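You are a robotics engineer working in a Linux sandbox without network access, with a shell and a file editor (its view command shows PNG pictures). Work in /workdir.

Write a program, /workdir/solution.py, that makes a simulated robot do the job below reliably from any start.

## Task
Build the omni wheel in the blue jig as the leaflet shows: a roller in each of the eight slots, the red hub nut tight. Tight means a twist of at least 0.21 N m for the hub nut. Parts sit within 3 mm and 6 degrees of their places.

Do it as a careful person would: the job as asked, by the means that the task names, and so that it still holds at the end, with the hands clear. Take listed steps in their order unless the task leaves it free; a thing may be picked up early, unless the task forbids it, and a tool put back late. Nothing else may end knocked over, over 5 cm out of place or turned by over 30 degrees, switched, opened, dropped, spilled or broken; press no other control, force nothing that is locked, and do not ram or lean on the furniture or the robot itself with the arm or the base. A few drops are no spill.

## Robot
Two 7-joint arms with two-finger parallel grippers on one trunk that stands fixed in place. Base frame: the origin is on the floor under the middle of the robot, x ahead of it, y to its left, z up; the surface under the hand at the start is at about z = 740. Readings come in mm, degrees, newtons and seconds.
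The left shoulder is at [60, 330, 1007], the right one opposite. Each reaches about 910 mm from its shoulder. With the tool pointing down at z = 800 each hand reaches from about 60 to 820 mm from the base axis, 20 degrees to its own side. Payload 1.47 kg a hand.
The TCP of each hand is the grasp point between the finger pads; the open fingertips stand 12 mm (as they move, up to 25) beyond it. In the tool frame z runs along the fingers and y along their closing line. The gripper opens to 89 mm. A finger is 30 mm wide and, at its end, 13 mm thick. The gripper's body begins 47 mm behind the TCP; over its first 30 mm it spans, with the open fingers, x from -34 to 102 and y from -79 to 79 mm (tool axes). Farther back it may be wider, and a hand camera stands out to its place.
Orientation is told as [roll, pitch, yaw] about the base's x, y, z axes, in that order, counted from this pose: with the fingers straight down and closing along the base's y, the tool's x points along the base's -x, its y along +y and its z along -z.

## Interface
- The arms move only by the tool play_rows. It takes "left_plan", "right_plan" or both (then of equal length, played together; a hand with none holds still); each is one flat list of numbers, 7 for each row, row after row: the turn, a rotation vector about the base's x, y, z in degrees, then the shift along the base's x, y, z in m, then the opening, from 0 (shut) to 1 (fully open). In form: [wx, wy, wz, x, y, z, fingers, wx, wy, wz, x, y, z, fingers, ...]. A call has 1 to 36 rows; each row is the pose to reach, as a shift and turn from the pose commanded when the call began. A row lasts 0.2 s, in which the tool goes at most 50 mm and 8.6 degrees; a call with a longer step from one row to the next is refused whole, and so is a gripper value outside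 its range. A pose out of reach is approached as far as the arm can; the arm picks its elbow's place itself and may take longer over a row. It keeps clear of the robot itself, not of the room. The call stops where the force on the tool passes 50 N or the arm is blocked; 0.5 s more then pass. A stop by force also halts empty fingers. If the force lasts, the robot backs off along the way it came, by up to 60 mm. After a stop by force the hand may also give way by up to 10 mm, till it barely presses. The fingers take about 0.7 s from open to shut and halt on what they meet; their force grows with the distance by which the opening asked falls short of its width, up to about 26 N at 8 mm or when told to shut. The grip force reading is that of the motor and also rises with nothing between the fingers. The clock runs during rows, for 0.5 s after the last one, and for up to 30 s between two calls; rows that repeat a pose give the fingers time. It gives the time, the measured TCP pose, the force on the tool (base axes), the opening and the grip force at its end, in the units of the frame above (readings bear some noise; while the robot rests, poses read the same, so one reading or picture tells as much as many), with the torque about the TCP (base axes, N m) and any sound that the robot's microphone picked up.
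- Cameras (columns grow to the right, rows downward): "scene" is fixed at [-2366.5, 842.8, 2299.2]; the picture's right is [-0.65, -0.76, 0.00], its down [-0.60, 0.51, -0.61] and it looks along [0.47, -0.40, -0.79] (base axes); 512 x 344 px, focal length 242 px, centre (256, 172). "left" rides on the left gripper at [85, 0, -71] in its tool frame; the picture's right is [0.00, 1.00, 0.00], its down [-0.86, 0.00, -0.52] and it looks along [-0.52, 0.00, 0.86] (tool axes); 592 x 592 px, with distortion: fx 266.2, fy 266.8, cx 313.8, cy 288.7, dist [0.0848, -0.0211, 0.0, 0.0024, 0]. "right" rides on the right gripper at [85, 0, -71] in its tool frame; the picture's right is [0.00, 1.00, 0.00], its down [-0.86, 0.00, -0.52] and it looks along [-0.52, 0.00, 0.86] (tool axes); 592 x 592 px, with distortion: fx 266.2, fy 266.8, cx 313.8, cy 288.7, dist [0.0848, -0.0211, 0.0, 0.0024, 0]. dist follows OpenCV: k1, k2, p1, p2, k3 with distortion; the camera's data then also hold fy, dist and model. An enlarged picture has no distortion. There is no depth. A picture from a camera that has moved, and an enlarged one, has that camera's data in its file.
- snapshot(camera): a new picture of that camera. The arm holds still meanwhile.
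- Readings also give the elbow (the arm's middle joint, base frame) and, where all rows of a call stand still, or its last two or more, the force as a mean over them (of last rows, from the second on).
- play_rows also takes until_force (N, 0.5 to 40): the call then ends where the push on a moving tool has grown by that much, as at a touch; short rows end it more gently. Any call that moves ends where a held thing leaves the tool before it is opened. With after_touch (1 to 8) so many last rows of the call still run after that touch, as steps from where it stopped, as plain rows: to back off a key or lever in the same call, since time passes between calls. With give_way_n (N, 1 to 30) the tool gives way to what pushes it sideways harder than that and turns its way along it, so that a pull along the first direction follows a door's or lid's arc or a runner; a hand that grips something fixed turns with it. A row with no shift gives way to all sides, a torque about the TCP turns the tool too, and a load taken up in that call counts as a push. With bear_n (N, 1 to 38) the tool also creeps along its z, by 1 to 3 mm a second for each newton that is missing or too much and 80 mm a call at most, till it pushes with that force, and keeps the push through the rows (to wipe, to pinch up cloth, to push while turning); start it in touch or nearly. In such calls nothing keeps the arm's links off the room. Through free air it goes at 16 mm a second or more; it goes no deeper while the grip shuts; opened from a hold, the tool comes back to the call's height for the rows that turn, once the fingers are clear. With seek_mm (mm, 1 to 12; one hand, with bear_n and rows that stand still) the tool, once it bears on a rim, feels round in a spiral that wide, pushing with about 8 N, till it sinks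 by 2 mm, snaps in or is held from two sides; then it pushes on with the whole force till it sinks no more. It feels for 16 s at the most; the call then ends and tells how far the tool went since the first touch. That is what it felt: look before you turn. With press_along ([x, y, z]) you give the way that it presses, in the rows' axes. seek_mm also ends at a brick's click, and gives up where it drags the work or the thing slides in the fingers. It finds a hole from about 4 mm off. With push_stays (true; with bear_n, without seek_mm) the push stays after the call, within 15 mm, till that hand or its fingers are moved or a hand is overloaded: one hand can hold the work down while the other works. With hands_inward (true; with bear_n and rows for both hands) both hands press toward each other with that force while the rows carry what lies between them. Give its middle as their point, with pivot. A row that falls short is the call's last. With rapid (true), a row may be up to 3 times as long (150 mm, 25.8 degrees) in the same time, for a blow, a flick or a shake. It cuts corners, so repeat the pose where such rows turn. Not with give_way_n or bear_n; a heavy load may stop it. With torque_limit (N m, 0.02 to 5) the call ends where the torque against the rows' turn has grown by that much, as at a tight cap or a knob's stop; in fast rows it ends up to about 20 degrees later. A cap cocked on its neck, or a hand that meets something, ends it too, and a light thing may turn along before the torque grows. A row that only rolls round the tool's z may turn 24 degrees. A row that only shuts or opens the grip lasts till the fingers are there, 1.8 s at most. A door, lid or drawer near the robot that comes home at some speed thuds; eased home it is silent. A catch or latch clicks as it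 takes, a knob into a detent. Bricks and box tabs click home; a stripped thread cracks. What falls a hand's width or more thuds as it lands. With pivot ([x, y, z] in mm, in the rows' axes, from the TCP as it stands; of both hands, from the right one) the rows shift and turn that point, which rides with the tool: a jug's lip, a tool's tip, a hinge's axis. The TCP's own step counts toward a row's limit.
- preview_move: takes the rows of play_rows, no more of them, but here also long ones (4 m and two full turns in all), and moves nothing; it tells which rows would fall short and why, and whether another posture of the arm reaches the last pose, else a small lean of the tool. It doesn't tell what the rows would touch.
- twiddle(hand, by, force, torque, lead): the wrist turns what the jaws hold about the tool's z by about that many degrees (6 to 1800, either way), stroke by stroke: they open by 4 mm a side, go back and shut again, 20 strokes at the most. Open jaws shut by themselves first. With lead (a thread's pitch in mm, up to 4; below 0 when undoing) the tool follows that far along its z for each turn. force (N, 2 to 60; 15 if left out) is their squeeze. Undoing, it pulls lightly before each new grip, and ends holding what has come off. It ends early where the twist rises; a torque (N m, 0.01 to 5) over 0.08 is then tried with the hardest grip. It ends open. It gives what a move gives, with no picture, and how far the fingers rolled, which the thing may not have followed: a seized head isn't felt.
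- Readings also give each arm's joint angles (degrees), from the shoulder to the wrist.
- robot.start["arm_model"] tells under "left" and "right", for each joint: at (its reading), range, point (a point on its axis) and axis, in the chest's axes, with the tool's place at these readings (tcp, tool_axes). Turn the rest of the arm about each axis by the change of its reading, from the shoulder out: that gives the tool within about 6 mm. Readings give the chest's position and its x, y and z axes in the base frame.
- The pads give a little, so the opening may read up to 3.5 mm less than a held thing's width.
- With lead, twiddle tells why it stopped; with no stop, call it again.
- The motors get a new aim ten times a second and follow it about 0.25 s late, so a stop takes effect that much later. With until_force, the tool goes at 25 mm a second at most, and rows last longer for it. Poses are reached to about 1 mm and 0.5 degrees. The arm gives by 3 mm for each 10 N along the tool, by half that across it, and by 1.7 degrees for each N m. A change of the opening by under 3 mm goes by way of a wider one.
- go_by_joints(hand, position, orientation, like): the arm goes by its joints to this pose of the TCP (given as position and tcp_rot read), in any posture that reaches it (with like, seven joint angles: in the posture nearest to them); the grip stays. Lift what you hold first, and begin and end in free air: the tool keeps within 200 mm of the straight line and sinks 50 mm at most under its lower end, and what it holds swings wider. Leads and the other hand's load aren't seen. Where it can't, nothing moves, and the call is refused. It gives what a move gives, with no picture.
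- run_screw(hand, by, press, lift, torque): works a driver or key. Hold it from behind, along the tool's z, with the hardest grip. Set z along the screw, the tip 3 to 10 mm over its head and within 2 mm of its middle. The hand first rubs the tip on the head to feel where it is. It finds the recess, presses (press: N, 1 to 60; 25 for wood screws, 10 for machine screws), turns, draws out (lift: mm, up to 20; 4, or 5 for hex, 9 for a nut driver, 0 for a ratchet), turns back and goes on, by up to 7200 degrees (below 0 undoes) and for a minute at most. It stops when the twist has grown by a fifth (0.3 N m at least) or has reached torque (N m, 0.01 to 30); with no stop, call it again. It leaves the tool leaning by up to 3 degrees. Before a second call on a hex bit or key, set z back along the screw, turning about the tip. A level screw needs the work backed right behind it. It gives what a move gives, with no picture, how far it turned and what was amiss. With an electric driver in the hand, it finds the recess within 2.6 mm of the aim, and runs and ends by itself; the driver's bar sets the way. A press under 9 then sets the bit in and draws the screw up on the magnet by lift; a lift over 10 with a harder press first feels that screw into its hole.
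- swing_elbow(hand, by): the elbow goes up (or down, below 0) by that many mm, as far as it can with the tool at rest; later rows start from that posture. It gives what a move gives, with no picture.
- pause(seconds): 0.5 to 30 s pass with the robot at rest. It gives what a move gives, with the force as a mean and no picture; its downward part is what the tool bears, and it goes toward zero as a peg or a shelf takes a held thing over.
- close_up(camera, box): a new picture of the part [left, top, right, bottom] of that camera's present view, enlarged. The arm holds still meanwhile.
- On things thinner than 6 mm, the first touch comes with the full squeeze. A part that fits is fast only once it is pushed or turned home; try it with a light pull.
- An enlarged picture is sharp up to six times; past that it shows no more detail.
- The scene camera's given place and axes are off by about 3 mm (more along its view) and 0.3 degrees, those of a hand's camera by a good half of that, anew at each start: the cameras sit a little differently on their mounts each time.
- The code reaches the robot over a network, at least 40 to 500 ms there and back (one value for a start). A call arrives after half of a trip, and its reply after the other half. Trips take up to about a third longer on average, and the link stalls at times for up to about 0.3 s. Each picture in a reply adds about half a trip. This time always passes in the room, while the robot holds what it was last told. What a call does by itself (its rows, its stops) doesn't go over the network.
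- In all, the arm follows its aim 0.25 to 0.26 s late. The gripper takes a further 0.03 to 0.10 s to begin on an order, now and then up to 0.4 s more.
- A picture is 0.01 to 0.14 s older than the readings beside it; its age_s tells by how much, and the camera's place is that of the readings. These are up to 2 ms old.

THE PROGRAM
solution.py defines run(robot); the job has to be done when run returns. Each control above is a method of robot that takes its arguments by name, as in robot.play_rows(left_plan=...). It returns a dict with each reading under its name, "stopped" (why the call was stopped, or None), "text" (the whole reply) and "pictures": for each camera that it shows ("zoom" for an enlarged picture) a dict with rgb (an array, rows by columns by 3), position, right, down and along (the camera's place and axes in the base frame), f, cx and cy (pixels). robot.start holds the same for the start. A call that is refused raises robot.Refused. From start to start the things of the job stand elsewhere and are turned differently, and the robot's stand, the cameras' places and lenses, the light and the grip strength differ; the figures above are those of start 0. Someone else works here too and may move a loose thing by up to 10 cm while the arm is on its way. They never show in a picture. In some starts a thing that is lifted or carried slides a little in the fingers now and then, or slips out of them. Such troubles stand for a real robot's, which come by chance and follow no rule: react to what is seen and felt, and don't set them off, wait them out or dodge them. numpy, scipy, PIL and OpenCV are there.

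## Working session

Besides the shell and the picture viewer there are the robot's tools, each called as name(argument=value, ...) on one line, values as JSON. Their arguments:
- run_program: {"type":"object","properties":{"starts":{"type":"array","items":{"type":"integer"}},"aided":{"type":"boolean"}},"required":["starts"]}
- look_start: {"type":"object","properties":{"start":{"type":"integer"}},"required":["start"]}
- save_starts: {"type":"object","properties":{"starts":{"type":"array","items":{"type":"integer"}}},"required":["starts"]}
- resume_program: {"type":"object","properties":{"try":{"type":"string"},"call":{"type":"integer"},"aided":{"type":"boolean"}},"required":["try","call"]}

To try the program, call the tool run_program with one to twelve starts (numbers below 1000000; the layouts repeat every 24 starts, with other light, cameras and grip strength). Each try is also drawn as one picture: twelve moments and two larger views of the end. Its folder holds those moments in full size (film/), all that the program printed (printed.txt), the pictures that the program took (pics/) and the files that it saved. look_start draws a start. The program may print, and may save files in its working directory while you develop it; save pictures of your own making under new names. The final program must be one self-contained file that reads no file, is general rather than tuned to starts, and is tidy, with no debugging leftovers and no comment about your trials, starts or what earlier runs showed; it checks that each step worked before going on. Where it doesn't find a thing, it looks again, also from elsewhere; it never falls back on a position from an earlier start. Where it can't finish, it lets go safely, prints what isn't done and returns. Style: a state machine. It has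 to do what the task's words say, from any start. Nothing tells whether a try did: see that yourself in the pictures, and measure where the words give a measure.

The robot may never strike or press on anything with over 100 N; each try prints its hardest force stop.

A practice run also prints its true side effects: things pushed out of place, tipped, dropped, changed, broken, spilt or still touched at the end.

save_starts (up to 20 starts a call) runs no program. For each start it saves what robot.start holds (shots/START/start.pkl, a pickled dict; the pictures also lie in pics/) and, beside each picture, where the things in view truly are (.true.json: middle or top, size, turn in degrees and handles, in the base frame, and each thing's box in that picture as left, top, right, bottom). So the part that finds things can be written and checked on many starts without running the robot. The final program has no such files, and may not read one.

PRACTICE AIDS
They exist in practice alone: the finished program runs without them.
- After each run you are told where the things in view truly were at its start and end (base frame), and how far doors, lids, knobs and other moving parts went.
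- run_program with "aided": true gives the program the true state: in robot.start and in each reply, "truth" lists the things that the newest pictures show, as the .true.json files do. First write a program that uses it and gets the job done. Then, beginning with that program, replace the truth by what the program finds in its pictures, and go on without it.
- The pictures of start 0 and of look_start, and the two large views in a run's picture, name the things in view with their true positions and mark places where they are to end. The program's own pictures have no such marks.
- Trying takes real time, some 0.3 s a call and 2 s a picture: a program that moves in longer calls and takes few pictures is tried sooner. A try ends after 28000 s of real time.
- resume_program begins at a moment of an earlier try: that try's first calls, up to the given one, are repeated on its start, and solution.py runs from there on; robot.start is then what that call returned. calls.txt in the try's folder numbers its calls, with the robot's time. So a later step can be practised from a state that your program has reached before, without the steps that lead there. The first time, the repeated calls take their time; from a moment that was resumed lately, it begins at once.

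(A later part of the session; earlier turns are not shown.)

```bash
cd /workdir; cat dev/p4_hand.py
```

```text
# ---------------------------------------------------------------- the arms

class Trouble(Exception):
    """A step did not work; the job takes stock and tries again."""


class Room:
    """What the hands must keep clear of."""

    def __init__(self):
        self.leaflet = None
        self.jig = None

    def meets_leaflet(self, points, margin):
        if self.leaflet is None:
            return points[..., 0] > 860 + 0.3 * (points[..., 2] - TABLE) - margin
        x, y, z = np.moveaxis(to_local(self.leaflet, points), -1, 0)
        slope = np.arctan2(LEAFLET_TOP, LEAFLET_DEPTH / 2)
        return ((x * np.sin(slope) - z * np.cos(slope) > -margin)
                & (np.abs(y) < LEAFLET_HALF + 20 + margin) & (z < LEAFLET_TOP + margin))

    def hidden_by_leaflet(self, eye, point):
        return self.leaflet is not None and self.meets_leaflet(np.linspace(eye, point[:3], 80), 0.0).any()

    def lets(self, p, width, margin=12.0):
        """Whether a hand in this pose keeps off the leaflet, and its body over all other things."""
        corners = Fingers(width).corners()
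        points = to_base(p, corners)
        body = points[corners[:, 2] > 40]
        least = np.full(len(body), TABLE + STUD_TOP + 6)
        if self.jig is not None:
            least[np.hypot(*(body[:, :2] - self.jig[:2]).T) < 75] += JIG_TOP - FOOT
        return bool(np.all(body[:, 2] > least) and not self.meets_leaflet(points, margin).any())


class Load:
    """A part in the fingers; hold is its pose in the hand's frame."""

    def __init__(self, shape, hold):
        self.shape, self.hold = shape, hold

    def hanging(self):
        """How far it reaches below the fingertips."""
        below = self.shape.radius if self.shape is ROLLER else 0.0
        return max(0.0, below - self.hold[2] - finger_length(self.shape.grip_width))


class Hand:
    """One arm with its gripper and camera. Yaws count on through whole turns of the wrist."""
    OPEN = 89.0
    SPAN, WRIST_ASIDE, WRIST_BACK = 648.8, 76.0, 246.8
    EYE = np.array([-85.0, 0.0, 71.0])
    EYE_AXES = (axes_of(pose(pitch=-31.17)) * [1, 1, -1])[:, [1, 0, 2]]
    CLEAR_HEIGHT = TABLE + 88.0
    POSTURE = [20.0, 0.0, 0.0, 100.0, 0.0, 70.0, -150.0]

    def __init__(self, robot, name, room):
        self.robot, self.name, self.room = robot, name, room
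        self.side = 1 if name == "left" else -1
        self.shoulder = np.add(robot.start["arm_model"][name]["point"][0], robot.start["chest position"])
        self.lens = robot.start["pictures"][name]
        self.mount, self.jig = np.zeros(6), None
        self.offsets = []
        self.load = None
        self.read(robot.start)
        self.opening = min(self.OPEN, self.width + 0.5)
        self.rebase()
        self.view_of(self.lens)

    # ---- readings

    def read(self, reply):
        self.reply = reply
        self.width = reply[self.name + "_width"]
        self.force = np.array(reply[self.name + "_contact_force"])
        p = pose(*reply[self.name + "_position"], *reply[self.name + "_tcp_rot"])
        twist = reply[self.name + "_joint angles"][6] + 180
        p[5] += 360 * round((self.bearing(p) + self.side * twist - p[5]) / 360)
        self.pose = p

    def rebase(self):
        """Takes the measured pose as the one last commanded."""
        self.aim, self.doubt = self.pose.copy(), 0.25

    # ---- reach

    def bearing(self, p):
        return np.degrees(np.arctan2(p[1] - self.shoulder[1], p[0] - self.shoulder[0]))

    def twist(self, p):
        """How far the wrist is from the end of its turn, from 0 to 360."""
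        return (self.side * (p[5] - self.bearing(p))) % 360

    def wound(self, p):
        return np.r_[p[:5], self.bearing(p) + self.side * self.twist(p)]

    def slack(self, p):
        """How much farther the arm could stretch in this pose."""
        x, y, z = to_local(p, self.shoulder)
        return self.SPAN - np.hypot(np.hypot(x, y) - self.WRIST_ASIDE, z - self.WRIST_BACK)

    def can_take(self, p, width, slack=6.0):
        return self.slack(p) > slack and 20 < self.twist(p) < 340 and self.room.lets(p, width)

    # ---- moving

    def play(self, poses, **options):
        """Plays rows through the poses. Returns why the call was stopped, or None."""
        rows, start = [], axes_of(self.aim).T
        for p in poses:
            turn = Rotation.from_matrix(axes_of(p) @ start).as_rotvec(degrees=True)
            rows += [*turn, *(p[:3] - self.aim[:3]) / 1000, self.opening / self.OPEN]
        reply = self.robot.play_rows(**{self.name + "_plan": [float(v) for v in rows]}, **options)
        self.doubt += (0.006 * np.abs(poses[-1] - self.aim).max()) ** 2
        self.read(reply)
        error = self.pose - poses[-1]
        error[3:] = wrap(error[3:])
        trace(self, poses[-1], error, reply, options)  # DBG
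        if reply["stopped"] or "bear_n" in options or np.abs(error).max() > 3.5:
            self.rebase()
        else:
            trust = self.doubt / (self.doubt + 0.12)
            self.aim, self.doubt = poses[-1] + trust * error, self.doubt * (1 - trust) + 0.005
        return reply["stopped"]

    def follow(self, path, pace=36.0):
        """Runs along a path of poses in free air, easing in and out."""
        steps = np.abs(np.diff(path, axis=0))
        cost = np.maximum(np.linalg.norm(steps[:, :3], axis=1) / pace, steps[:, 3:].sum(axis=1) / 8.0)
        marks = np.r_[0, np.cumsum(cost + 1e-6)]
        legs = int(np.ceil(max(marks[-1] / 30, steps[:, 3:].sum() / 170, 1)))
        turned = np.r_[0, np.cumsum(cost / 30 + steps[:, 3:].sum(axis=1) / 170 + 1e-6)]
        while np.diff(np.interp(np.linspace(0, turned[-1], legs + 1), turned, marks)).max() > 30:
            legs += 1
        ends = np.interp(np.linspace(0, turned[-1], legs + 1), turned, marks)
        for begin, end in zip(ends, ends[1:]):
            speeds = np.r_[0.5, np.ones(max(0, int(np.ceil(end - begin - 1.35)))), 0.6, 0.25, 0, 0]
            at = begin + (end - begin) * np.cumsum(speeds) / speeds.sum()
            poses = np.array([np.interp(at, marks, column) for column in path.T]).T
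            stopped = self.play(poses)
            if stopped or np.abs(self.pose - poses[-1]).max() > 6:
                raise Trouble(f"the {self.name} arm did not get through: {stopped or 'it fell short'}")

    def near(self, p):
        """The same pose, with its yaw counted like the wrist's present one."""
        return np.r_[p[:5], self.aim[5] + wrap(p[5] - self.aim[5])]

    def move(self, goal, pace=36.0):
        self.follow(np.array([self.aim, self.near(goal)]), pace)

    def feel(self, goal, force=4.0, pace=2.5):
        """Moves slowly and stops at a touch. Returns whether something was touched."""
        goal = self.near(goal)
        span = max(np.linalg.norm(goal[:3] - self.aim[:3]) / pace, np.abs(goal[3:] - self.aim[3:]).sum() / 5)
        rows = np.linspace(self.aim, goal, min(33, int(span)) + 2)[1:]
        return bool(self.play(np.r_[rows, rows[-1:]], until_force=force))

    def travel(self, goal):
        """Goes up, over everything on the bench and down to the goal, round the leaflet."""
        goal = self.wound(goal)
        level = self.CLEAR_HEIGHT + finger_length(18.0) + (self.load.hanging() if self.load else 0.0)
        if apart(self.aim, goal) < 25 and np.abs(goal[3:] - self.aim[3:]).max() < 12:
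            level = 0.0
        over_start, over_goal = (raised(p, max(0.0, level - p[2])) for p in (self.aim, goal))
        path = np.vstack([np.linspace(self.aim, over_start, 12), np.linspace(over_start, over_goal, 60),
                          np.linspace(over_goal, goal, 12)])
        inward = -np.array([heading(self.bearing(p)) for p in path])
        back = np.zeros(len(path))
        for k in range(1, len(path) - 1):
            while back[k] < 200 and not self.passes(path[k] + pose(*back[k] * inward[k])):
                back[k] += 3
        cruise = slice(12, 72)
        back[cruise] = np.maximum(back[cruise], uniform_filter1d(maximum_filter1d(back[cruise], 9), 7)
                                  * np.minimum(1, np.minimum(np.arange(60), np.arange(60)[::-1]) / 5))
        path[:, :3] += back[:, None] * inward
        self.follow(path)

    def passes(self, p):
        corners = to_base(p, Fingers(max(self.width, self.opening)).corners())
        return self.slack(p) > 4 and not self.room.meets_leaflet(corners, 8.0).any()

    def take_posture(self, p):
        """Goes, high over the bench, to a pose with the elbow up and the wrist unwound."""
        try:
            self.read(self.robot.go_by_joints(hand=self.name, position=[float(v) for v in p[:3]],
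                                              orientation=[float(wrap(v)) for v in p[3:]], like=self.POSTURE))
            self.rebase()
        except self.robot.Refused:
            self.travel(p)

    def set_opening(self, width):
        self.opening = float(np.clip(width, 0, self.OPEN))
        self.play(np.array([self.aim] * 3))

    def rise(self, height):
        self.move(raised(self.aim, height), 20.0)

    def park(self):
        place = pose(420, 420 * self.side, 1000, yaw=90 * self.side)
        if apart(self.pose, place) > 20:
            place[5] = self.bearing(place) + self.side * np.clip(self.twist(self.pose), 40, 320)
            self.travel(place)

    # ---- gripping

    def holds(self, shape):
        return -4.5 < self.width - shape.grip_width < 2.0

    def take(self, shape, part, grasp):
        """Goes down from over a grasp pose and shuts the fingers on the part."""
        self.move(raised(grasp, max(14.0, shape.top + 10 - shape.grip_height)), 12.0)
        if self.feel(grasp, 5.0, 4.0) and self.pose[2] > grasp[2] + 2.5:
            raise Trouble(f"the fingers met something on the way to the {shape.name}")
        self.load = Load(shape, compose(inverse(self.pose), part))
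        self.set_opening(0)
        if not self.holds(shape):
            raise Trouble(f"the fingers did not close on the {shape.name}")

    def release(self, gap):
        """Opens the fingers by a gap on each side of the load."""
        self.set_opening(self.load.shape.grip_width + 2 * gap)
        self.load = None

    def measure_load(self, picture=None):
        """Finds in a picture how the load sits in the fingers."""
        shape, hold = self.load.shape, self.load.hold
        if not self.holds(shape):
            raise Trouble(f"the {shape.name} has left the fingers")
        view = self.own_view(picture or self.close_up(to_base(self.pose, to_base(hold, [0, 0, shape.top])), shape.radius + 10))
        spread = [1.5, 0.4, 1.5, 1.0, 0, 1.0] if shape is ROLLER else [2.0, 0.6, 2.0, 0.15, 2.0, 3.0]
        found, quality = fit(view, shape, hold, spread, reaches=(2.5, 1.6, 1.0, 0.6))
        dbg('load', shape.name, hold, '->', found, round(quality, 2))  # DBG
        keep(view, [(shape, found)], 'load')  # DBG
        if quality < 0.4:
            raise Trouble(f"the {shape.name} cannot be made out in the fingers")
        self.load.hold = found

    # ---- looking

    def view_of(self, picture):
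        blockers = [(Fingers(self.width), self.pose.copy())]
        if self.load is not None:
            blockers.append((self.load.shape, compose(self.pose, self.load.hold)))
        self.offsets.append(picture["position"] - to_base(self.pose, self.EYE))
        return View({**picture, "position": picture["position"] - np.median(self.offsets, axis=0)}, self.mount, blockers)

    def own_view(self, picture):
        """A picture as seen in the hand's own frame."""
        place = dict(zip(("right", "down", "along"), self.EYE_AXES.T), position=self.EYE)
        return View({**picture, **place}, self.mount, [(Fingers(self.width), pose())])

    def snapshot(self):
        return self.view_of(self.robot.snapshot(camera=self.name)["pictures"][self.name])

    def close_up(self, point, half):
        """An enlarged picture that covers a ball around a point."""
        wide = self.own_view(self.lens)
        local = to_local(self.pose, point[:3])
        ring = wide.project(local + half * np.r_[wide.axes.T[:2], -wide.axes.T[:2]])
        size = wide.rgb.shape[0]
        edge = int(np.clip(np.ptp(ring, axis=0).max(), size / 6, size))
        left, top = np.clip(ring.mean(axis=0) - edge / 2, 0, size - edge).astype(int)
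        box = [int(left), int(top), int(left + edge), int(top + edge)]
        return self.robot.close_up(camera=self.name, box=box)["pictures"]["zoom"]

    def look(self, point, half):
        return self.view_of(self.close_up(point, half))

    def viewpoints(self, point, distance, slants=(6.0, 28.0)):
        """Poses from which the camera sees a point: for each yaw, the one that leans least."""
        found = []
        outward = self.bearing(point)
        for twist, slant in itertools.product(np.arange(30.0, 331.0, 30.0), slants):
            for lean in (0.0, 8.0, 16.0, 24.0, 32.0):
                axes = (Rotation.from_rotvec(-lean * heading(outward + 90), degrees=True).as_matrix()
                        @ axes_of(pose(yaw=outward + self.side * twist)))
                sight = np.array([np.sin(np.radians(slant)), 0, -np.cos(np.radians(slant))])
                p = pose_of(point[:3] - axes @ (self.EYE + distance * sight), axes)
                if p[2] > TABLE + 100 and self.can_take(p, self.opening, 10.0):
                    found.append(self.wound(p))
                    break
        return found

    def effort(self, p):
        """A rough measure of how long the way to a pose is."""
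        way = self.wound(p) - self.aim
        return np.linalg.norm(way[:3]) / 36 + np.abs(way[3:]).sum() / 8

    def look_down_on(self, point, distance=170.0):
        """Moves to where the camera sees a point from as nearly above as the arm allows."""
        def slant(p):
            eye = to_base(p, self.EYE)
            return np.degrees(np.arctan2(apart(eye, point), eye[2] - point[2]))

        options = self.viewpoints(point, distance) or self.viewpoints(point, distance + 90, (6.0, 28.0, 36.0))
        if not options:
            raise Trouble(f"the {self.name} hand cannot get a view of {np.round(point[:2])}")
        self.travel(min(options, key=lambda p: slant(p) + 0.7 * self.effort(p)))
```

```bash
cd /workdir; cat dev/p5_bench.py
```

```text
# ---------------------------------------------------------------- what is known of the bench

FLAT = np.array([3.0, 3.0, 0.3, 0.0, 0.0, 3.0])
LOOSE = np.array([3.0, 3.0, 2.5, 0.0, 0.0, 3.0])


def identify(view, shape, guess, reach, spread=FLAT, blockers=()):
    """Looks for an upright thing near a guess. Returns its pose and how well it matches."""
    turns = np.arange(-6.0, 6.1, 2.0) if shape in (JIG, RACK) else np.arange(0.0, shape.period, 5.0)
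    rough = search(view, shape, guess, grid_of(reach, 1.5), turns, blockers, blur=0.9)
    return fit(view, shape, rough, spread, blockers, (2.5, 1.6, 1.0, 0.6))


def along_sight(eye, place, top, other_top):
    """Where a thing of another height stands, if its top is seen in the same direction."""
    share = (top - other_top) / (eye[2] - place[2] - top)
    return place + pose(*share * (place[:2] - eye[:2]))


def roller_near(view, seat, blockers, reach=2.0):
    """Looks for an upright roller near a seat. Returns its pose and how well it matches."""
    rough = search(view, ROLLER, seat, grid_of(reach, 0.7), blockers=blockers)
    return fit(view, ROLLER, rough, [1.5, 1.5, 0.3, 1.5, 0.0, 2.0], blockers)


class Bench:
    """Where the things of the job were last seen."""
    SURE = {JIG: 0.6, LOWER: 0.45, UPPER: 0.5, NUT: 0.45, RACK: 0.55}

    def __init__(self, room):
        self.room = room
        self.places = {}
        self.racks = []
        self.rollers = []
        self.bare = np.zeros((len(BenchMap.X), len(BenchMap.Y)), bool)

    def forget(self):
        self.places = {shape: p for shape, p in self.places.items() if shape is JIG}
        self.racks, self.rollers = [], []

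    def lacks(self, shapes):
        return [s for s in shapes if (len(self.racks) < 2 if s is RACK else s not in self.places)]

    def taken(self, place):
        """Whether a thing that is already known lies there."""
        on_rack = any(np.all(np.abs(to_local(rack, place[:3])[:2]) < [RACK_HALF + 10, RACK_SIDE + 5]) for rack in self.racks)
        return on_rack or any(apart(place, p) < 25 for p in self.places.values())

    def scan(self, hand, view, shapes, most_slant=52.0):
        """Checks, each in a close-up, what might be one of the missing things in a view."""
        chart = BenchMap(view, 10.0)
        self.bare[chart.valid] = chart.bare()[chart.valid]
        for kinds in ((JIG,), (RACK,), (LOWER, UPPER), (NUT,)):
            for guess in chart.candidates(kinds[0]) if set(kinds) & set(self.lacks(shapes)) else ():
                slant = np.degrees(np.arctan2(apart(guess, view.eye), view.eye[2] - TABLE))
                if (not set(kinds) & set(self.lacks(shapes)) or guess[0] > 920 or slant > most_slant
                        or self.taken(guess) or self.room.hidden_by_leaflet(view.eye, guess)):
                    continue
                close = hand.look(raised(guess, kinds[0].top), kinds[0].radius + 18)
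                fits = [(shape, *identify(close, shape, along_sight(view.eye, guess, kinds[0].top, shape.top), 12.0, LOOSE)) for shape in kinds]
                shape, found, quality = max(fits, key=lambda f: f[2] * (abs(f[1][2] - TABLE) < 7))
                dbg('scan', hand.name, shape.name, guess[:2], found, [round(f[2], 2) for f in fits])  # DBG
                keep(close, [(shape, found)], 'scan')  # DBG
                if quality > self.SURE[shape] and abs(found[2] - TABLE) < 7 and shape in self.lacks(shapes):
                    self.note(shape, found, close, chart.white)

    def note(self, shape, found, view, white):
        if shape is not RACK:
            self.places[shape] = np.r_[found[:2], TABLE, found[3:]]
            return
        self.racks.append(np.r_[found[:2], TABLE, found[3:]])
        for index in range(len(RACK_SEATS)):
            darkness = tyre_darkness(view, rack_seat(found, index), white, [(RACK, found)])
            dbg('  seat', index, round(darkness, 2))  # DBG
            if darkness > 0.5:
                self.rollers.append(rack_seat(self.racks[-1], index))

    def clearance(self, points):
        """How far places on the table are from the nearest thing."""
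        distance = cv2.distanceTransform(self.bare.astype(np.uint8), cv2.DIST_L2, 5) * BenchMap.STEP
        cells = (np.asarray(points)[:, :2] - [BenchMap.X[0], BenchMap.Y[0]]) / BenchMap.STEP
        return sample(distance, cells[:, ::-1])


# ---------------------------------------------------------------- planning grasps

HOVER = 42.0


def reachable(hand, p, width):
    return hand.can_take(p, width) and hand.can_take(raised(p, HOVER), width)


def upright_grasp(shape, part, yaw, pitch):
    """The hand's pose on an upright part; a leaning hand has the part near its lower corner."""
    side = -1.0 if pitch < 0 else 1.0
    corner = part[:3] + side * (15.0 if pitch == 0 else 8.0) * heading(yaw) + [0, 0, shape.grip_height]
    turned = pose(pitch=pitch, yaw=yaw)
    return pose(*corner - to_base(turned, [15.0 * side, 0, -finger_length(shape.grip_width)]), *turned[3:])


def plan_grasp(hand, shape, part, bench, most_lean):
    """The least leaning grasp of an upright part, as (yaw, pitch); None if there is none."""
    width = shape.grip_width + 16
    for lean in np.arange(0.0, most_lean + 1, 6.0):
        options = []
        for pitch, yaw in itertools.product({lean, -lean}, np.arange(0.0, 360.0, 10.0)):
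            p = upright_grasp(shape, part, yaw, pitch)
            if reachable(hand, p, width):
                tips = to_base(p, [[x, y * (width / 2 + 12), -25] for x in (-15, 0, 15) for y in (-1, 1)])
                crowding = np.maximum(0, 8 - bench.clearance(tips)).sum() if shape is NUT else 0.0
                options.append((hand.effort(p) + abs(hand.twist(p) - 180) / 8 + 2 * crowding, yaw, pitch))
        if options:
            return min(options)[1:]
    return None


def carrying_pose(hand, target, turns):
    """The hand's pose that brings its load to a target, turned by the handiest of the turns."""
    poses = [compose(target + pose(yaw=turn), inverse(hand.load.hold)) for turn in turns]
    poses = [p for p in poses if reachable(hand, p, hand.load.shape.grip_width + 12)]
    if not poses:
        raise Trouble(f"the {hand.name} hand cannot bring the {hand.load.shape.name} to its place")
    return min(poses, key=lambda p: hand.effort(p) + abs(hand.twist(p) - 180) / 6)


def roller_hold(lean):
    """Where in the fingers a roller must sit, so that they clear its seat at this lean."""
    shift = np.clip(lean, -8.0, 8.0)
    depth = (3.8 + (15 - abs(shift)) * np.sin(np.radians(abs(lean)))) / np.cos(np.radians(lean))
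    return pose(x=shift, z=-finger_length(ROLLER.grip_width) - depth)


def roller_grasp(seat, hold, stance):
    """The hand's pose for a roller in a seat; the stance is (turn, roll, pitch)."""
    turn, roll, pitch = stance
    hand = compose(compose(pose(*seat[:3], yaw=seat[5] + turn), pose(roll=roll)), pose(pitch=pitch))
    return compose(hand, pose(*-hold[:3]))


def roller_stances(hand, seat, lean, most_roll):
    """The gentlest stance, for each way round, in which a hand reaches a seat."""
    hold, found = roller_hold(lean), []
    tries = sorted(itertools.product(np.arange(-most_roll, most_roll + 1, 2.0), np.linspace(0, lean, 1 + int(abs(lean) / 4))),
                   key=lambda t: 5 * abs(t[0]) + abs(t[1]))
    for turn in (0.0, 180.0):
        for roll, pitch in tries:
            if reachable(hand, roller_grasp(seat, hold, (turn, roll, pitch)), 22.0):
                found.append((turn, roll, pitch))
                break
    return found


class Transfer:
    """One roller's way from where it is to a slot, with the stances at both ends."""
    LEANS = (0.0, 8.0, 12.0, 16.0, 20.0, 24.0)

    def __init__(self, hand, source, slot, lean, taking, setting):
        self.hand, self.source, self.slot = hand, source, slot
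        self.hold, self.taking, self.setting = roller_hold(lean), taking, setting

    @classmethod
    def plan(cls, hand, sources, slots, wheel):
        """The easiest transfer from one of the sources to one of the slots; None if there is none."""
        for size in cls.LEANS:
            options = []
            for lean in {size, -size}:
                ends = [(slot, stance, hand.wound(roller_grasp(wheel_seat(wheel, slot), roller_hold(lean), stance)))
                        for slot in slots for stance in roller_stances(hand, wheel_seat(wheel, slot), lean, 2)]
                for source in sources if ends else ():
                    for taking in roller_stances(hand, source, lean, 2 + 2 * int(size / 12)):
                        start = hand.wound(roller_grasp(source, roller_hold(lean), taking))
                        for slot, setting, end in ends:
                            cost = (hand.effort(start) + abs(end[5] - start[5]) / 6 - hand.side * -source[1] / 10
                                    + 6 * (abs(taking[1]) + abs(setting[1])))
                            options.append((cost, cls(hand, source, slot, lean, taking, setting)))
            if options:
                return min(options, key=lambda option: option[0])[1]
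        return None
```

```bash
cd /workdir; cat dev/p6_job.py; cat dev/dbg.py dev/mk.sh dev/lg.sh
```

```text
# ---------------------------------------------------------------- the job

State = enum.Enum("State", "SURVEY CALIBRATE TAKE_LOWER SET_LOWER TAKE_ROLLER SET_ROLLER CHECK_ROLLERS "
                           "TAKE_UPPER SET_UPPER TAKE_NUT START_NUT TIGHTEN CHECK_WHEEL RECOVER LEAVE END")


class Job:
    """The state machine. Each state is a method that returns the next state."""
    MOST_TROUBLES = 4
    VANTAGES = [pose(540, 170, 1080, 0, -10, 10), pose(610, 40, 1020, 0, 0, -10), pose(610, 380, 1020, 0, 0, 30),
                pose(660, 200, 980, 0, -5, 90), pose(560, 100, 980, 0, 0, 150)]
    THREAD_PITCH, TWIST, TEST_TWIST = 2.0, 0.32, 0.26

    def __init__(self, robot):
        self.robot, self.room = robot, Room()
        self.hands = [Hand(robot, name, self.room) for name in ("left", "right")]
        self.bench = Bench(self.room)
        self.fitter = None
        self.wheel = None
        self.filled = set()
        self.transfer = None
        self.nut = None
        self.covered = self.tight = self.checked = False
        self.troubles = 0

    def run(self):
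        state = State.SURVEY
        while state is not State.END:
            dbg('STATE', state.name, CALLS[0])  # DBG
            try:
                state = getattr(self, state.name.lower())()
            except (Trouble, self.robot.Refused) as trouble:
                print(f"{state.name}: {trouble}")
                dbg('TROUBLE', trouble)  # DBG
                self.troubles += 1
                state = State.END if state is State.LEAVE else State.RECOVER if self.troubles < self.MOST_TROUBLES else State.LEAVE
        print("Not done: " + ", ".join(self.undone()) if self.undone() else "The wheel is built and its nut is tight.")

    def undone(self):
        steps = [("the lower plate", self.wheel is not None), (f"{8 - len(self.filled)} rollers", len(self.filled) == 8),
                 ("the upper plate", self.covered), ("the hub nut", self.nut is not None), ("tightening", self.tight),
                 ("the last check", self.checked)]
        return [name for name, done in steps if not done]

    def next_step(self):
        if self.fitter is None:
            return State.CALIBRATE
        if self.wheel is None:
            return State.TAKE_LOWER
        if not self.covered:
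            return State.TAKE_ROLLER if len(self.filled) < 8 else State.CHECK_ROLLERS
        if self.nut is None:
            return State.TAKE_NUT
        return State.CHECK_WHEEL if self.tight else State.TIGHTEN

    def use(self, hand):
        """Clears the bench for one hand."""
        for other in self.hands:
            if other is not hand:
                other.park()
        return hand

    # ---- looking round

    def survey(self):
        needs = {JIG: True, LOWER: self.wheel is None, RACK: len(self.filled) < 8, UPPER: not self.covered, NUT: self.nut is None}
        wanted = [shape for shape, needed in needs.items() if needed]
        self.bench.forget()
        first = [self.VANTAGES[0] * [1, hand.side, 1, 1, 1, hand.side] for hand in self.hands]
        for hand, p in zip(self.hands, first):
            hand.take_posture(p) if self.fitter is None else hand.travel(p)
        views = [hand.snapshot() for hand in self.hands]
        if self.room.leaflet is None:
            self.room.leaflet = find_leaflet([BenchMap(view, 1.0) for view in views])
        dbg('leaflet', self.room.leaflet)  # DBG
        for hand, view in zip(self.hands, views):
            self.bench.scan(hand, view, wanted)
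        for vantage, hand in itertools.product(self.VANTAGES[1:], self.hands):
            if self.bench.lacks(wanted):
                self.use(hand).travel(vantage * [1, hand.side, 1, 1, 1, hand.side])
                self.bench.scan(hand, hand.snapshot(), wanted)
        if self.bench.lacks(wanted):
            raise Trouble("not found: " + ", ".join(shape.name for shape in self.bench.lacks(wanted)))
        self.room.jig = self.bench.places[JIG]
        return self.next_step()

    def calibrate(self):
        """Each hand looks at the jig from several sides, to learn how its camera is mounted."""
        jig = self.room.jig
        order = sorted(self.hands, key=lambda hand: hand.slack(raised(jig, 80)))
        for hand in (hand for hand in order if hand.jig is None):
            self.use(hand)
            top = raised(jig, JIG_TOP)
            options = hand.viewpoints(top, 175.0) or hand.viewpoints(top, 260.0)
            if not options:
                raise Trouble(f"the {hand.name} hand cannot get a view of the jig")
            sightings = []
            for k in np.linspace(0, len(options) - 1, 4).astype(int):
                hand.travel(options[k])
                view = hand.look(top, 36.0)
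                found, quality = identify(view, JIG, jig, 9.0, LOOSE)
                if quality > Bench.SURE[JIG]:
                    sightings.append((view, found))
            if len(sightings) < 3:
                raise Trouble(f"the {hand.name} camera does not make out the jig")
            found, mount, quality = fit_mount(sightings, JIG, jig, [5, 5, 0.05, 0, 0, 3])
            dbg('calibrate', hand.name, found, mount, quality)  # DBG
            if quality < 0.6:
                raise Trouble(f"the {hand.name} camera's views of the jig disagree")
            hand.jig, hand.mount = found, mount
        self.fitter = order[-1]
        return self.next_step()

    # ---- plates and nut

    def pick(self, hand, shape, stance):
        """Picks up an upright part, after a last look from just above it."""
        part = self.bench.places[shape]
        self.use(hand).opening = shape.grip_width + 16
        hand.travel(raised(upright_grasp(shape, part, *stance), HOVER))
        view = hand.look(raised(part, shape.top), shape.radius + 12)
        found, quality = identify(view, shape, part, 7.0)
        dbg('pick', shape.name, part, found, round(quality, 2))  # DBG
        keep(view, [(shape, found)], 'pick')  # DBG
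        if quality < Bench.SURE[shape]:
            raise Trouble(f"the {shape.name} is not where it was")
        hand.take(shape, found, upright_grasp(shape, found, *stance))
        hand.rise(15.0)
        del self.bench.places[shape]

    def put_down(self, hand, near):
        """Sets the load on bare table, close to a place and where the fitter can take it upright."""
        shape = hand.load.shape
        spots = np.array([pose(x, y, TABLE) for x in np.arange(535.0, 760.0, 10) for y in np.arange(-400.0, 400.0, 10)])
        spots = spots[self.bench.clearance(spots) > max(shape.radius + 14, 48.0)]
        for spot in sorted(spots, key=lambda p: apart(p, near)):
            if min(h.slack(raised(spot, 110)) for h in (self.fitter, hand)) > 25:
                break
        else:
            raise Trouble(f"there is no room to set down the {shape.name}")
        goal = carrying_pose(hand, spot, np.arange(0.0, 360.0, 15.0))
        hand.travel(raised(goal, 15.0))
        hand.feel(raised(goal, -3.0), 3.0)
        self.bench.places[shape] = compose(hand.pose, hand.load.hold) * [1, 1, 0, 0, 0, 1] + pose(z=TABLE)
        hand.release(8.0)
        hand.rise(HOVER)

    def fetch(self, shape):
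        """Brings a part into the fitter's upright hand, by way of the table if it lies out of reach."""
        stance = plan_grasp(self.fitter, shape, self.bench.places[shape], self.bench, 0.0)
        if stance is None:
            part = self.bench.places[shape]
            carrier = max(self.hands, key=lambda hand: hand.slack(raised(part, 60)))
            stance = plan_grasp(carrier, shape, part, self.bench, 30.0)
            if stance is None:
                raise Trouble(f"the {shape.name} is out of reach")
            self.pick(carrier, shape, stance)
            self.put_down(carrier, (part + self.room.jig) / 2)
            stance = plan_grasp(self.fitter, shape, self.bench.places[shape], self.bench, 0.0)
        if stance is None:
            raise Trouble(f"the {shape.name} is out of reach")
        self.pick(self.fitter, shape, stance)

    def lower_onto(self, target, turns, height, force=4.0):
        """Brings the fitter's load down on a target from a height. Returns how far above it that ended."""
        hand = self.fitter
        over = raised(carrying_pose(hand, target, turns), height)
        target = target + pose(yaw=min(turns, key=lambda t: abs(wrap(target[5] + t - over[5] - hand.load.hold[5]))))
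        if apart(hand.pose, over) < 10:
            hand.move(raised(hand.aim, max(0.0, over[2] - hand.aim[2])), 12.0)
            hand.move(over)
        else:
            hand.travel(over)
        hand.measure_load()
        goal = compose(target, inverse(hand.load.hold))
        hand.move(raised(goal, height - 3), 12.0)
        hand.feel(raised(goal, -2.5), force, 2.0)
        dbg('lowered', compose(hand.pose, hand.load.hold), 'target', target, hand.force)  # DBG
        return hand.pose[2] - goal[2]

    def measure_wheel(self, hand, view, spread=FLAT):
        """Fits the lower plate in the jig, where it has some play."""
        rollers = [(ROLLER, wheel_seat(self.wheel, slot)) for slot in self.filled]
        guess = np.r_[self.wheel[:2], TABLE + JIG_TOP - FOOT, 0, 0, self.wheel[5]]
        guess = search(view, LOWER, guess, grid_of(2.0, 1.0), np.arange(-4.5, 4.6, 1.5), rollers)
        found, quality = fit(view, LOWER, guess, spread, rollers)
        dbg('wheel', hand.name, found, round(quality, 2))  # DBG
        keep(view, [(LOWER, found)], 'wheel')  # DBG
        if quality < 0.4:
            raise Trouble("the lower plate is not seen in the jig")
        self.wheel = found

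    def take_lower(self):
        self.fetch(LOWER)
        return State.SET_LOWER

    def set_lower(self):
        """The square foot under the plate cannot be seen, so both ways that it may stand are tried."""
        hand = self.fitter
        target = raised(hand.jig, JIG_TOP - FOOT)
        first = compose(carrying_pose(hand, target, np.arange(0.0, 360.0, 45.0)), hand.load.hold)[5] - target[5]
        for attempt in range(6):
            if self.lower_onto(target, [first + 45.0 * (attempt % 2)], FOOT + 9) < 3.0:
                break
        else:
            raise Trouble("the lower plate's foot does not enter the jig")
        self.wheel = compose(hand.pose, hand.load.hold)
        hand.release(8.0)
        hand.rise(55.0)
        self.measure_wheel(hand, hand.look(raised(self.wheel, LOWER_TOP), 60.0), np.array([3, 3, 3, 2, 2, 3.0]))
        return State.TAKE_ROLLER

    # ---- rollers

    def plan_transfer(self):
        empty = [slot for slot in range(8) if slot not in self.filled]
        hands = sorted(self.hands, key=lambda hand: -min(hand.slack(raised(p, 30)) for p in self.bench.rollers))
        for hand in hands:
            transfer = Transfer.plan(hand, self.bench.rollers, empty, self.wheel)
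            if transfer:
                return transfer
        refillable = [slot for slot in self.filled if Transfer.plan(hands[0], self.bench.rollers, [slot], self.wheel)]
        transfer = Transfer.plan(hands[1], [wheel_seat(self.wheel, slot) for slot in refillable], empty, self.wheel)
        if transfer is None:
            raise Trouble("no hand can bring a roller to an empty slot")
        return transfer

    def take_roller(self):
        if not self.bench.rollers:
            raise Trouble("no roller is left in the racks")
        transfer = self.transfer = self.plan_transfer()
        hand, source = self.use(transfer.hand), transfer.source
        dbg('transfer', hand.name, source, transfer.slot, transfer.hold, transfer.taking, transfer.setting)  # DBG
        hand.opening = ROLLER.grip_width + 9
        hand.travel(raised(roller_grasp(source, transfer.hold, transfer.taking), HOVER))
        view = hand.look(source, 30.0)
        stands = [(RACK, rack) for rack in self.bench.racks] + [(LOWER, self.wheel)]
        found, quality = roller_near(view, source, [s for s in stands if apart(s[1], source) < 80], 5.0)
        dbg('roller', source, found, round(quality, 2))  # DBG
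        keep(view, [(ROLLER, found)], 'roller')  # DBG
        if quality < 0.5:
            raise Trouble("the roller is not where it was")
        self.bench.rollers = [p for p in self.bench.rollers if apart(p, source) > 10]
        self.filled = {slot for slot in self.filled if apart(wheel_seat(self.wheel, slot), source) > 10}
        hand.take(ROLLER, found, roller_grasp(found, transfer.hold, transfer.taking))
        hand.load.hold *= [1, 0, 1, 0, 0, 0]
        hand.move(raised(hand.aim, 18.0), 8.0)
        return State.SET_ROLLER

    def set_roller(self):
        transfer, hand = self.transfer, self.transfer.hand

        def goal():
            return roller_grasp(wheel_seat(self.wheel, transfer.slot), hand.load.hold, transfer.setting)

        hand.travel(raised(goal(), 26.0))
        for _ in range(3):
            picture = hand.close_up(wheel_seat(self.wheel, transfer.slot), 55.0)
            hand.measure_load(picture)
            self.measure_wheel(hand, hand.view_of(picture))
            hand.move(raised(goal(), 17.0), 8.0)
            hand.feel(raised(goal(), -0.7), 4.0, 2.0)
            dbg('set', to_local(wheel_seat(self.wheel, transfer.slot), to_base(hand.pose, hand.load.hold[:3])), hand.force)  # DBG
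            if hand.pose[2] - goal()[2] < 1.8:
                break
            hand.move(raised(goal(), 26.0), 8.0)
        else:
            raise Trouble("the roller does not go down into its slot")
        hand.release(2.5)
        hand.rise(HOVER)
        seat = wheel_seat(self.wheel, transfer.slot)
        view = hand.look(seat, 30.0)
        found, quality = roller_near(view, seat, [(LOWER, self.wheel)])
        dbg('seated', to_local(seat, found[:3]), wrap(found[3:] - seat[3:]), round(quality, 2))  # DBG
        keep(view, [(ROLLER, found)], 'seated')  # DBG
        if quality < 0.5:
            raise Trouble("the roller is not seen in its slot")
        self.filled.add(transfer.slot)
        return self.next_step()

    def check_rollers(self):
        hand = self.use(self.fitter)
        hand.opening = UPPER.grip_width + 16
        hand.look_down_on(raised(self.wheel, LOWER_TOP))
        view = hand.look(raised(self.wheel, LOWER_TOP), 62.0)
        self.measure_wheel(hand, view)
        for slot in range(8):
            seat = wheel_seat(self.wheel, slot)
            found, quality = roller_near(view, seat, [(LOWER, self.wheel)])
            dbg('check', slot, to_local(seat, found[:3]), wrap(found[3:] - seat[3:]), round(quality, 2))  # DBG
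        return State.TAKE_UPPER

    # ---- closing the wheel

    def take_upper(self):
        self.fetch(UPPER)
        return State.SET_UPPER

    def set_upper(self):
        hand = self.fitter
        target = raised(self.wheel, LOWER_TOP)
        for attempt in range(3):
            if self.lower_onto(target, np.arange(0.0, 360.0, 45.0), STUD_TOP - LOWER_TOP + 9, 6.0) < 1.8:
                break
        else:
            raise Trouble("the upper plate does not go down on the rollers")
        hand.release(4.0)
        hand.rise(55.0)
        view = hand.look(raised(target, UPPER_TOP), 60.0)
        found, quality = fit(view, UPPER, target, [2, 2, 2, 2, 2, 2], [(ROLLER, wheel_seat(self.wheel, k)) for k in range(8)])
        dbg('upper', found, target, round(quality, 2))  # DBG
        keep(view, [(UPPER, found)], 'upper')  # DBG
        self.wheel[:2] = found[:2]
        self.covered = True
        return State.TAKE_NUT

    def take_nut(self):
        self.fetch(NUT)
        return State.START_NUT

    def start_nut(self):
        hand = self.fitter
        target = raised(self.wheel, STUD_TOP - 2.3)
        for _ in range(3):
            if self.lower_onto(target, np.arange(0.0, 360.0, 10.0), 12.0, 3.0) < 1.4:
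                break
        else:
            raise Trouble("the hub nut does not go onto the stud")
        self.nut = compose(hand.pose, hand.load.hold)
        self.turn_nut(360.0)
        return State.TIGHTEN

    def turn_nut(self, angle):
        """Turns the nut down. Returns whether it met the twist that counts as tight."""
        hand = self.fitter
        hand.load = None
        hand.read(self.robot.twiddle(hand=hand.name, by=angle, lead=self.THREAD_PITCH, torque=self.TWIST))
        hand.rebase()
        dbg('twiddle', hand.pose, hand.reply['text'].split('\n')[-4:])  # DBG
        hand.opening = NUT.grip_width + 16
        return "torque" in (hand.reply["stopped"] or "")

    def measure_nut(self):
        """Finds the nut on the stud. Returns the gap between it and the hub."""
        hand = self.fitter
        view = hand.look(raised(self.nut, NUT_TOP), 30.0)
        seated = self.wheel[2] + LOWER_TOP + HUB_TOP
        shifts = np.array([[x, y, z] for x in (-1, 0, 1) for y in (-1, 0, 1) for z in np.arange(-1.0, 15.0, 0.7)])
        guess = search(view, NUT, pose(*self.wheel[:2], seated), shifts, np.arange(0.0, 30.0, 5.0))
        found, quality = fit(view, NUT, guess, [0.6, 0.6, 2.0, 1.0, 1.0, 5.0])
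        dbg('nut', found, round(quality, 2), 'gap', round(found[2] - seated, 2))  # DBG
        keep(view, [(NUT, found)], 'nut')  # DBG
        if quality < 0.4:
            self.nut = None
            raise Trouble("the hub nut is not seen on the stud")
        self.nut = found
        return found[2] - seated

    def reach_for_nut(self):
        """Puts the open fingers round the nut, with the wrist in the middle of its turn."""
        hand = self.use(self.fitter)
        hand.opening = NUT.grip_width + 16
        yaw = hand.bearing(self.nut) + 180 * hand.side
        if apart(hand.pose, self.nut) > 10:
            hand.travel(raised(upright_grasp(NUT, self.nut, yaw, 0.0), 20.0))
        gap = self.measure_nut()
        grasp = hand.wound(upright_grasp(NUT, self.nut, self.nut[5] + 30 * round((yaw - self.nut[5]) / 30), 0.0))
        hand.follow(np.array([hand.aim, np.r_[grasp[:2], max(grasp[2], hand.aim[2]), grasp[3:]], grasp]))
        return gap

    def tighten(self):
        gaps = []
        for _ in range(9):
            gaps.append(self.reach_for_nut())
            if len(gaps) > 2 and gaps[-3] - gaps[-1] < 1.0 and gaps[-1] > 2.0:
                raise Trouble("the hub nut does not go down its thread")
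            if self.turn_nut(720.0):
                return State.CHECK_WHEEL
        raise Trouble("the hub nut does not get tight")

    def check_wheel(self):
        """The nut must lie on the hub and stand a test twist."""
        hand = self.fitter
        gap = self.reach_for_nut()
        if gap > 2.0:
            raise Trouble("the hub nut binds before it reaches the hub")
        hand.set_opening(0.0)
        start, rest = hand.pose[5], hand.reply[hand.name + "_torque"][2]
        hand.play(np.linspace(hand.aim, hand.aim - pose(yaw=20.0), 31)[1:], torque_limit=self.TEST_TWIST)
        twist = hand.reply[hand.name + "_torque"][2]
        dbg('test', hand.pose[5] - start, rest, twist)  # DBG
        self.tight = bool(hand.reply["stopped"])
        hand.set_opening(NUT.grip_width + 16)
        if not self.tight:
            return State.TIGHTEN
        hand.rise(60.0)
        hand.close_up(raised(self.wheel, LOWER_TOP), 62.0)
        self.checked = True
        return State.LEAVE

    # ---- after trouble, and at the end

    def recover(self):
        for hand in self.hands:
            hand.read(self.robot.pause(seconds=0.5))
            hand.rebase()
            if hand.load is not None and hand.holds(hand.load.shape):
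                dbg('STILL HOLDING')  # DBG
                return State.END
            hand.load = None
            hand.rise(max(0.0, TABLE + 130 - hand.pose[2]))
            hand.set_opening(60.0)
            hand.snapshot()
        return State.SURVEY

    def leave(self):
        for hand in self.hands:
            hand.park()
        return State.END


def run(robot):
    robot = Counting(robot)  # DBG
    Job(robot).run()

import pickle, sys, time as _time  # DBG
_LOG = []  # DBG
def dbg(*a):  # DBG
    with open('log.txt', 'a') as f, np.printoptions(precision=2, suppress=True, linewidth=200): print(*a, file=f)  # DBG
def trace(hand, goal, error, reply, options):  # DBG
    text = [l[:200] for l in reply['text'].split('\n') if not l.startswith(('time', 'left_', 'right_', 'chest', 'left joints', 'right joints'))]  # DBG
    dbg(f"  #{CALLS[0]} {reply['time']:.1f} {hand.name[0]}", goal.round(1), 'err', error.round(1), 'F', hand.force, 'T', reply[hand.name + '_torque'], 'w', hand.width, options or '', text or '')  # DBG
CALLS = [0]  # DBG
class Counting:  # DBG
    def __init__(self, robot): self._r = robot; self.start = robot.start; self.Refused = robot.Refused  # DBG
    def __getattr__(self, name):  # DBG
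        def call(**kw):  # DBG
            CALLS[0] += 1  # DBG
            out = getattr(self._r, name)(**kw)  # DBG
            for k, p in out.get('pictures', {}).items():  # DBG
                p['call'] = CALLS[0]  # DBG
            if out.get('truth'): TRUTH[:] = [out['truth']]  # DBG
            return out  # DBG
        return call  # DBG
TRUTH = []  # DBG
KEPT = []  # DBG
def keep(view, items, tag):  # DBG
    KEPT.append((CALLS[0], tag))  # DBG
    im = view.rgb.astype(np.uint8)[..., ::-1].copy()  # DBG
    for sh, p in items:  # DBG
        e = visible_edges(view, sh, p)  # DBG
        for u in view.project(to_base(p, e[:, :3])): cv2.circle(im, tuple(int(v) for v in np.round(u * 16)), 12, (0, 255, 0), -1, cv2.LINE_AA, 4)  # DBG
    cv2.imwrite(f'k{CALLS[0]:04d}_{tag}.jpg', im)  # DBG
#!/bin/bash
cd /workdir; cat dev/p[1-6]*.py dev/dbg.py "$@" > solution.py; python -c "import ast;ast.parse(open('/workdir/solution.py').read())"
#!/bin/bash
# lg.sh RUN PATTERN BEFORE AFTER
grep -m${5:-1} -B${3:-10} -A${4:-2} -E "$2" /workdir/runs/$1/log.txt | sed 's/  */ /g; s/np.float64//g; s/ T \[[^]]*\]//; s/; the commanded pose.*//' | cut -c1-230
```

```bash
cd /workdir; ls runs/014_start5 runs/014_start5/pics | head -120; dev/lg.sh 014_start5 "TROUBLE" 22 12; cat dev/mont.py
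```

```text
runs/014_start5:
calls.txt
film
film.png
k0005_scan.jpg
k0006_scan.jpg
k0007_scan.jpg
k0008_scan.jpg
k0009_scan.jpg
k0010_scan.jpg
k0011_scan.jpg
k0031_pick.jpg
k0037_load.jpg
k0042_wheel.jpg
k0044_roller.jpg
k0063_scan.jpg
k0064_scan.jpg
k0065_scan.jpg
k0066_scan.jpg
k0069_roller.jpg
k0075_load.jpg
k0075_wheel.jpg
k0080_seated.jpg
k0082_roller.jpg
k0088_load.jpg
k0088_wheel.jpg
k0093_seated.jpg
k0095_roller.jpg
k0101_load.jpg
k0101_wheel.jpg
k0106_seated.jpg
k0108_roller.jpg
k0114_load.jpg
k0114_wheel.jpg
k0119_seated.jpg
k0121_roller.jpg
k0127_load.jpg
k0127_wheel.jpg
k0132_seated.jpg
k0134_roller.jpg
k0140_load.jpg
k0140_wheel.jpg
k0145_seated.jpg
k0147_roller.jpg
k0153_load.jpg
k0153_wheel.jpg
k0158_seated.jpg
k0171_scan.jpg
k0172_scan.jpg
k0173_scan.jpg
k0174_scan.jpg
k0187_scan.jpg
k0188_scan.jpg
k0189_scan.jpg
k0190_scan.jpg
log.txt
pics
printed.txt
solution.py

runs/014_start5/pics:
000_left.json
000_left.png
000_right.json
000_right.png
000_scene.json
000_scene.png
003_left.json
003_left.png
004_right.json
004_right.png
005_zoom.json
005_zoom.png
007_zoom.json
007_zoom.png
008_zoom.json
008_zoom.png
009_zoom.json
009_zoom.png
010_zoom.json
010_zoom.png
011_zoom.json
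011_zoom.png
013_zoom.json
013_zoom.png
017_zoom.json
017_zoom.png
019_zoom.json
019_zoom.png
022_zoom.json
022_zoom.png
024_zoom.json
024_zoom.png
028_zoom.json
028_zoom.png
031_zoom.json
031_zoom.png
033_zoom.json
033_zoom.png
036_zoom.json
036_zoom.png
038_zoom.json
038_zoom.png
046_zoom.json
046_zoom.png
052_zoom.json
052_zoom.png
055_zoom.json
055_zoom.png
066_left.json
066_left.png
071_right.json
071_right.png
077_left.json
077_left.png
078_right.json
078_right.png
079_zoom.json
079_zoom.png
080_zoom.json
 #33 62.2 r [ 579.4 18.4 791.5 0. 0. -300. ] err [0.2 0.1 0.1 0.1 0.1 0.2] F [ 0.3 -0.3 -0.2] w 31.5 {'until_force': 5.0} 
 #34 63.7 r [ 579.5 18.4 791.5 0. 0. -299.9] err [0.1 0.1 0.2 0.1 0.1 0.1] F [0. 0.5 0.2] w 15.5 
 #35 65.3 r [ 579.5 18.5 806.6 0.1 0.1 -299.9] err [-0.7 -0.5 -0.6 0. 0. 0.1] F [-0.4 0.5 -1.2] w 15.5 
STATE SET_LOWER 35
 #36 70.5 r [ 680.2 -50.4 834.4 0.1 0.1 -171.5] err [-0.1 -0.2 -0.2 -0.3 0.1 -0.4] F [0.2 0.7 0. ] w 15.5 
load lower plate [ -0.12 0.07 -51.41 0.02 -0.14 -53.53] -> [ 0.24 -0.04 -51.23 0.02 -0.08 -53.49] 0.86
 #38 72.3 r [ 680.6 -50.5 831.2 0.1 0.1 -171.5] err [ 0.3 -0.3 -0.1 0.2 -0.1 0.1] F [ 0.6 0. -1.5] w 15.5 
 #39 75.1 r [ 680.6 -50.5 811.4 0.1 0.1 -171.5] err [-0.5 0.2 3.4 0.2 0. 0.1] F [ 0. -0.3 0.5] w 15.5 {'until_force': 4.0} ["stopped in row 11 (right hand): the force on the tool changed by as much as was asked
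lowered [679.98 -50.54 763.57 0.12 0.22 135.11] target [680.42 -50.56 762.7 -0. 0. 134.98] [ 0. -0.3 0.5]
 #40 76.5 r [ 680.1 -50.3 814.8 0.3 0.1 -171.4] err [0. 0. 0. 0. 0. 0.] F [0.2 0.1 0.4] w 31.9 
 #41 78.4 r [ 680.1 -50.3 869.8 0.3 0.1 -171.4] err [ 0.7 -0.7 -0.9 0. 0. 0. ] F [0.1 0.2 0.1] w 31.9 
wheel right [680.48 -50.93 763.19 0.01 0.1 135.04] 0.91
STATE TAKE_ROLLER 42
transfer right [ 533.2 -132.06 761. 0. -0. -91.69] 7 [ 0. 0. -28.95 0. 0. 0. ] (0.0, (0.0), (0.0)) (180.0, (0.0), (0.0))
 #43 82.5 r [ 533.2 -132.1 832. 0. 0. -91.7] err [-0.6 1.1 0.6 -0.2 -0.2 0.1] F [-0.8 -0.7 -0.1] w 19.2 
roller [ 533.2 -132.06 761. 0. -0. -91.69] [ 533.7 -133.83 761.24 0.18 -0. -91.85] 0.96
 #45 84.7 r [ 533.7 -133.8 804.2 0. 0. -91.9] err [ 0.2 -0.8 -0.4 -0.1 0.3 0.3] F [-0.5 -0.4 -0.4] w 19.2 
 #46 86.2 r [ 533.7 -133.8 790.2 0. -0. -91.9] err [-0.2 -1. 0.7 0. 0.4 -0.2] F [-0.6 0. 0.1] w 19.2 {'until_force': 5.0} 
 #47 87.6 r [ 533.6 -134.2 790.5 0. 0.2 -91.9] err [-0.1 -0.4 0.4 -0.1 -0.3 -0.2] F [-0.2 0.4 -0.7] w 10.0 
 #48 89.4 r [ 533.6 -134.3 808.6 -0. 0.1 -92. ] err [ 0. 1.1 -0.2 -0.1 -0.2 -0.1] F [0.5 0.2 0.3] w 10.0 
STATE SET_ROLLER 48
 #49 91.9 r [680.4 -9.7 839.8 0. 0. -90. ] err [-0.9 -1.9 19.6 -0.6 -0.6 -0.1] F [-0.4 1.1 -0.9] w 0.0 ['stopped in row 10 (right hand): the held thing left the tool
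TROUBLE the right arm did not get through: stopped in row 10 (right hand): the held thing left the tool
STATE RECOVER 49
 #51 94.5 l [420.6 421.2 998.8 -0.3 -0.1 334.1] err [0. 0. 0. 0. 0. 0.] F [ 0.9 0. -0.5] w 88.8 ['heard: thud, thud']
 #52 96.1 l [420.6 421.2 998.8 -0.3 -0.1 334.1] err [0. 0. 0. 0. 0. 0.] F [0.8 0.4 0.1] w 59.8 
 #55 98.8 r [680. -11.1 870. -0.4 -0.4 -90.1] err [-0.4 -0.4 0.4 0. 0. 0. ] F [ 0.4 0.1 -0.1] w 0.0 
 #56 100.5 r [679.7 -11.4 870.3 -0.4 -0.4 -90.1] err [-0.1 -0.1 0. 0. 0. 0. ] F [-0.2 -0.3 1. ] w 60.5 
STATE SURVEY 57
 #58 106.2 l [ 480.3 295.6 1039.4 -0.1 -5.1 172. ] err [ 0.5 -0.6 0.6 0.1 -0. -0.1] F [ 0.1 -0.1 0. ] w 59.8 
 #59 111.7 l [ 540. 170. 1080. 0. -10. 10.] err [-0.5 0.3 -0.4 0.2 0. 0.2] F [-0.5 -0.3 0.4] w 59.8 
 #60 115.3 r [ 540. -170. 1080. 0. -10. -10.] err [ 0.5 0.1 0. -0.1 -0.2 0.1] F [-0.3 0.5 0.6] w 60.5 
leaflet [ 871.06 -113. 740. 0. 0. -10.5 ]
scan left upper plate [613.97 202.8 ] [618.97 204.46 740.4 -0. -0. 13.81] [0.59, 0.92]
scan left hub nut [615.41 326.78] [613.73 325.18 741.52 0. -0. 0.71] [0.91]
import sys
from PIL import Image
import numpy as np
def mont(files,out,cols=3,rot=False,size=None):
    ims=[Image.open(f).convert('RGB') for f in files]
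    if rot: ims=[i.rotate(180) for i in ims]
    if size: ims=[i.resize((size,int(size*i.height/i.width)),Image.LANCZOS) for i in ims]
    w=max(i.width for i in ims);h=max(i.height for i in ims)
    rows=(len(ims)+cols-1)//cols
    M=Image.new('RGB',(w*min(cols,len(ims)),h*rows))
    for k,i in enumerate(ims): M.paste(i,(k%cols*w,k//cols*h))
    M.save(out)
if __name__=='__main__':
    import argparse
    a=argparse.ArgumentParser();a.add_argument('f',nargs='+');a.add_argument('-c',type=int,default=3);a.add_argument('-r',action='store_true');a.add_argument('-s',type=int);a.add_argument('-o',default='/tmp/m.png')
    a=a.parse_args();mont(a.f,a.o,a.c,a.r,a.s)
```

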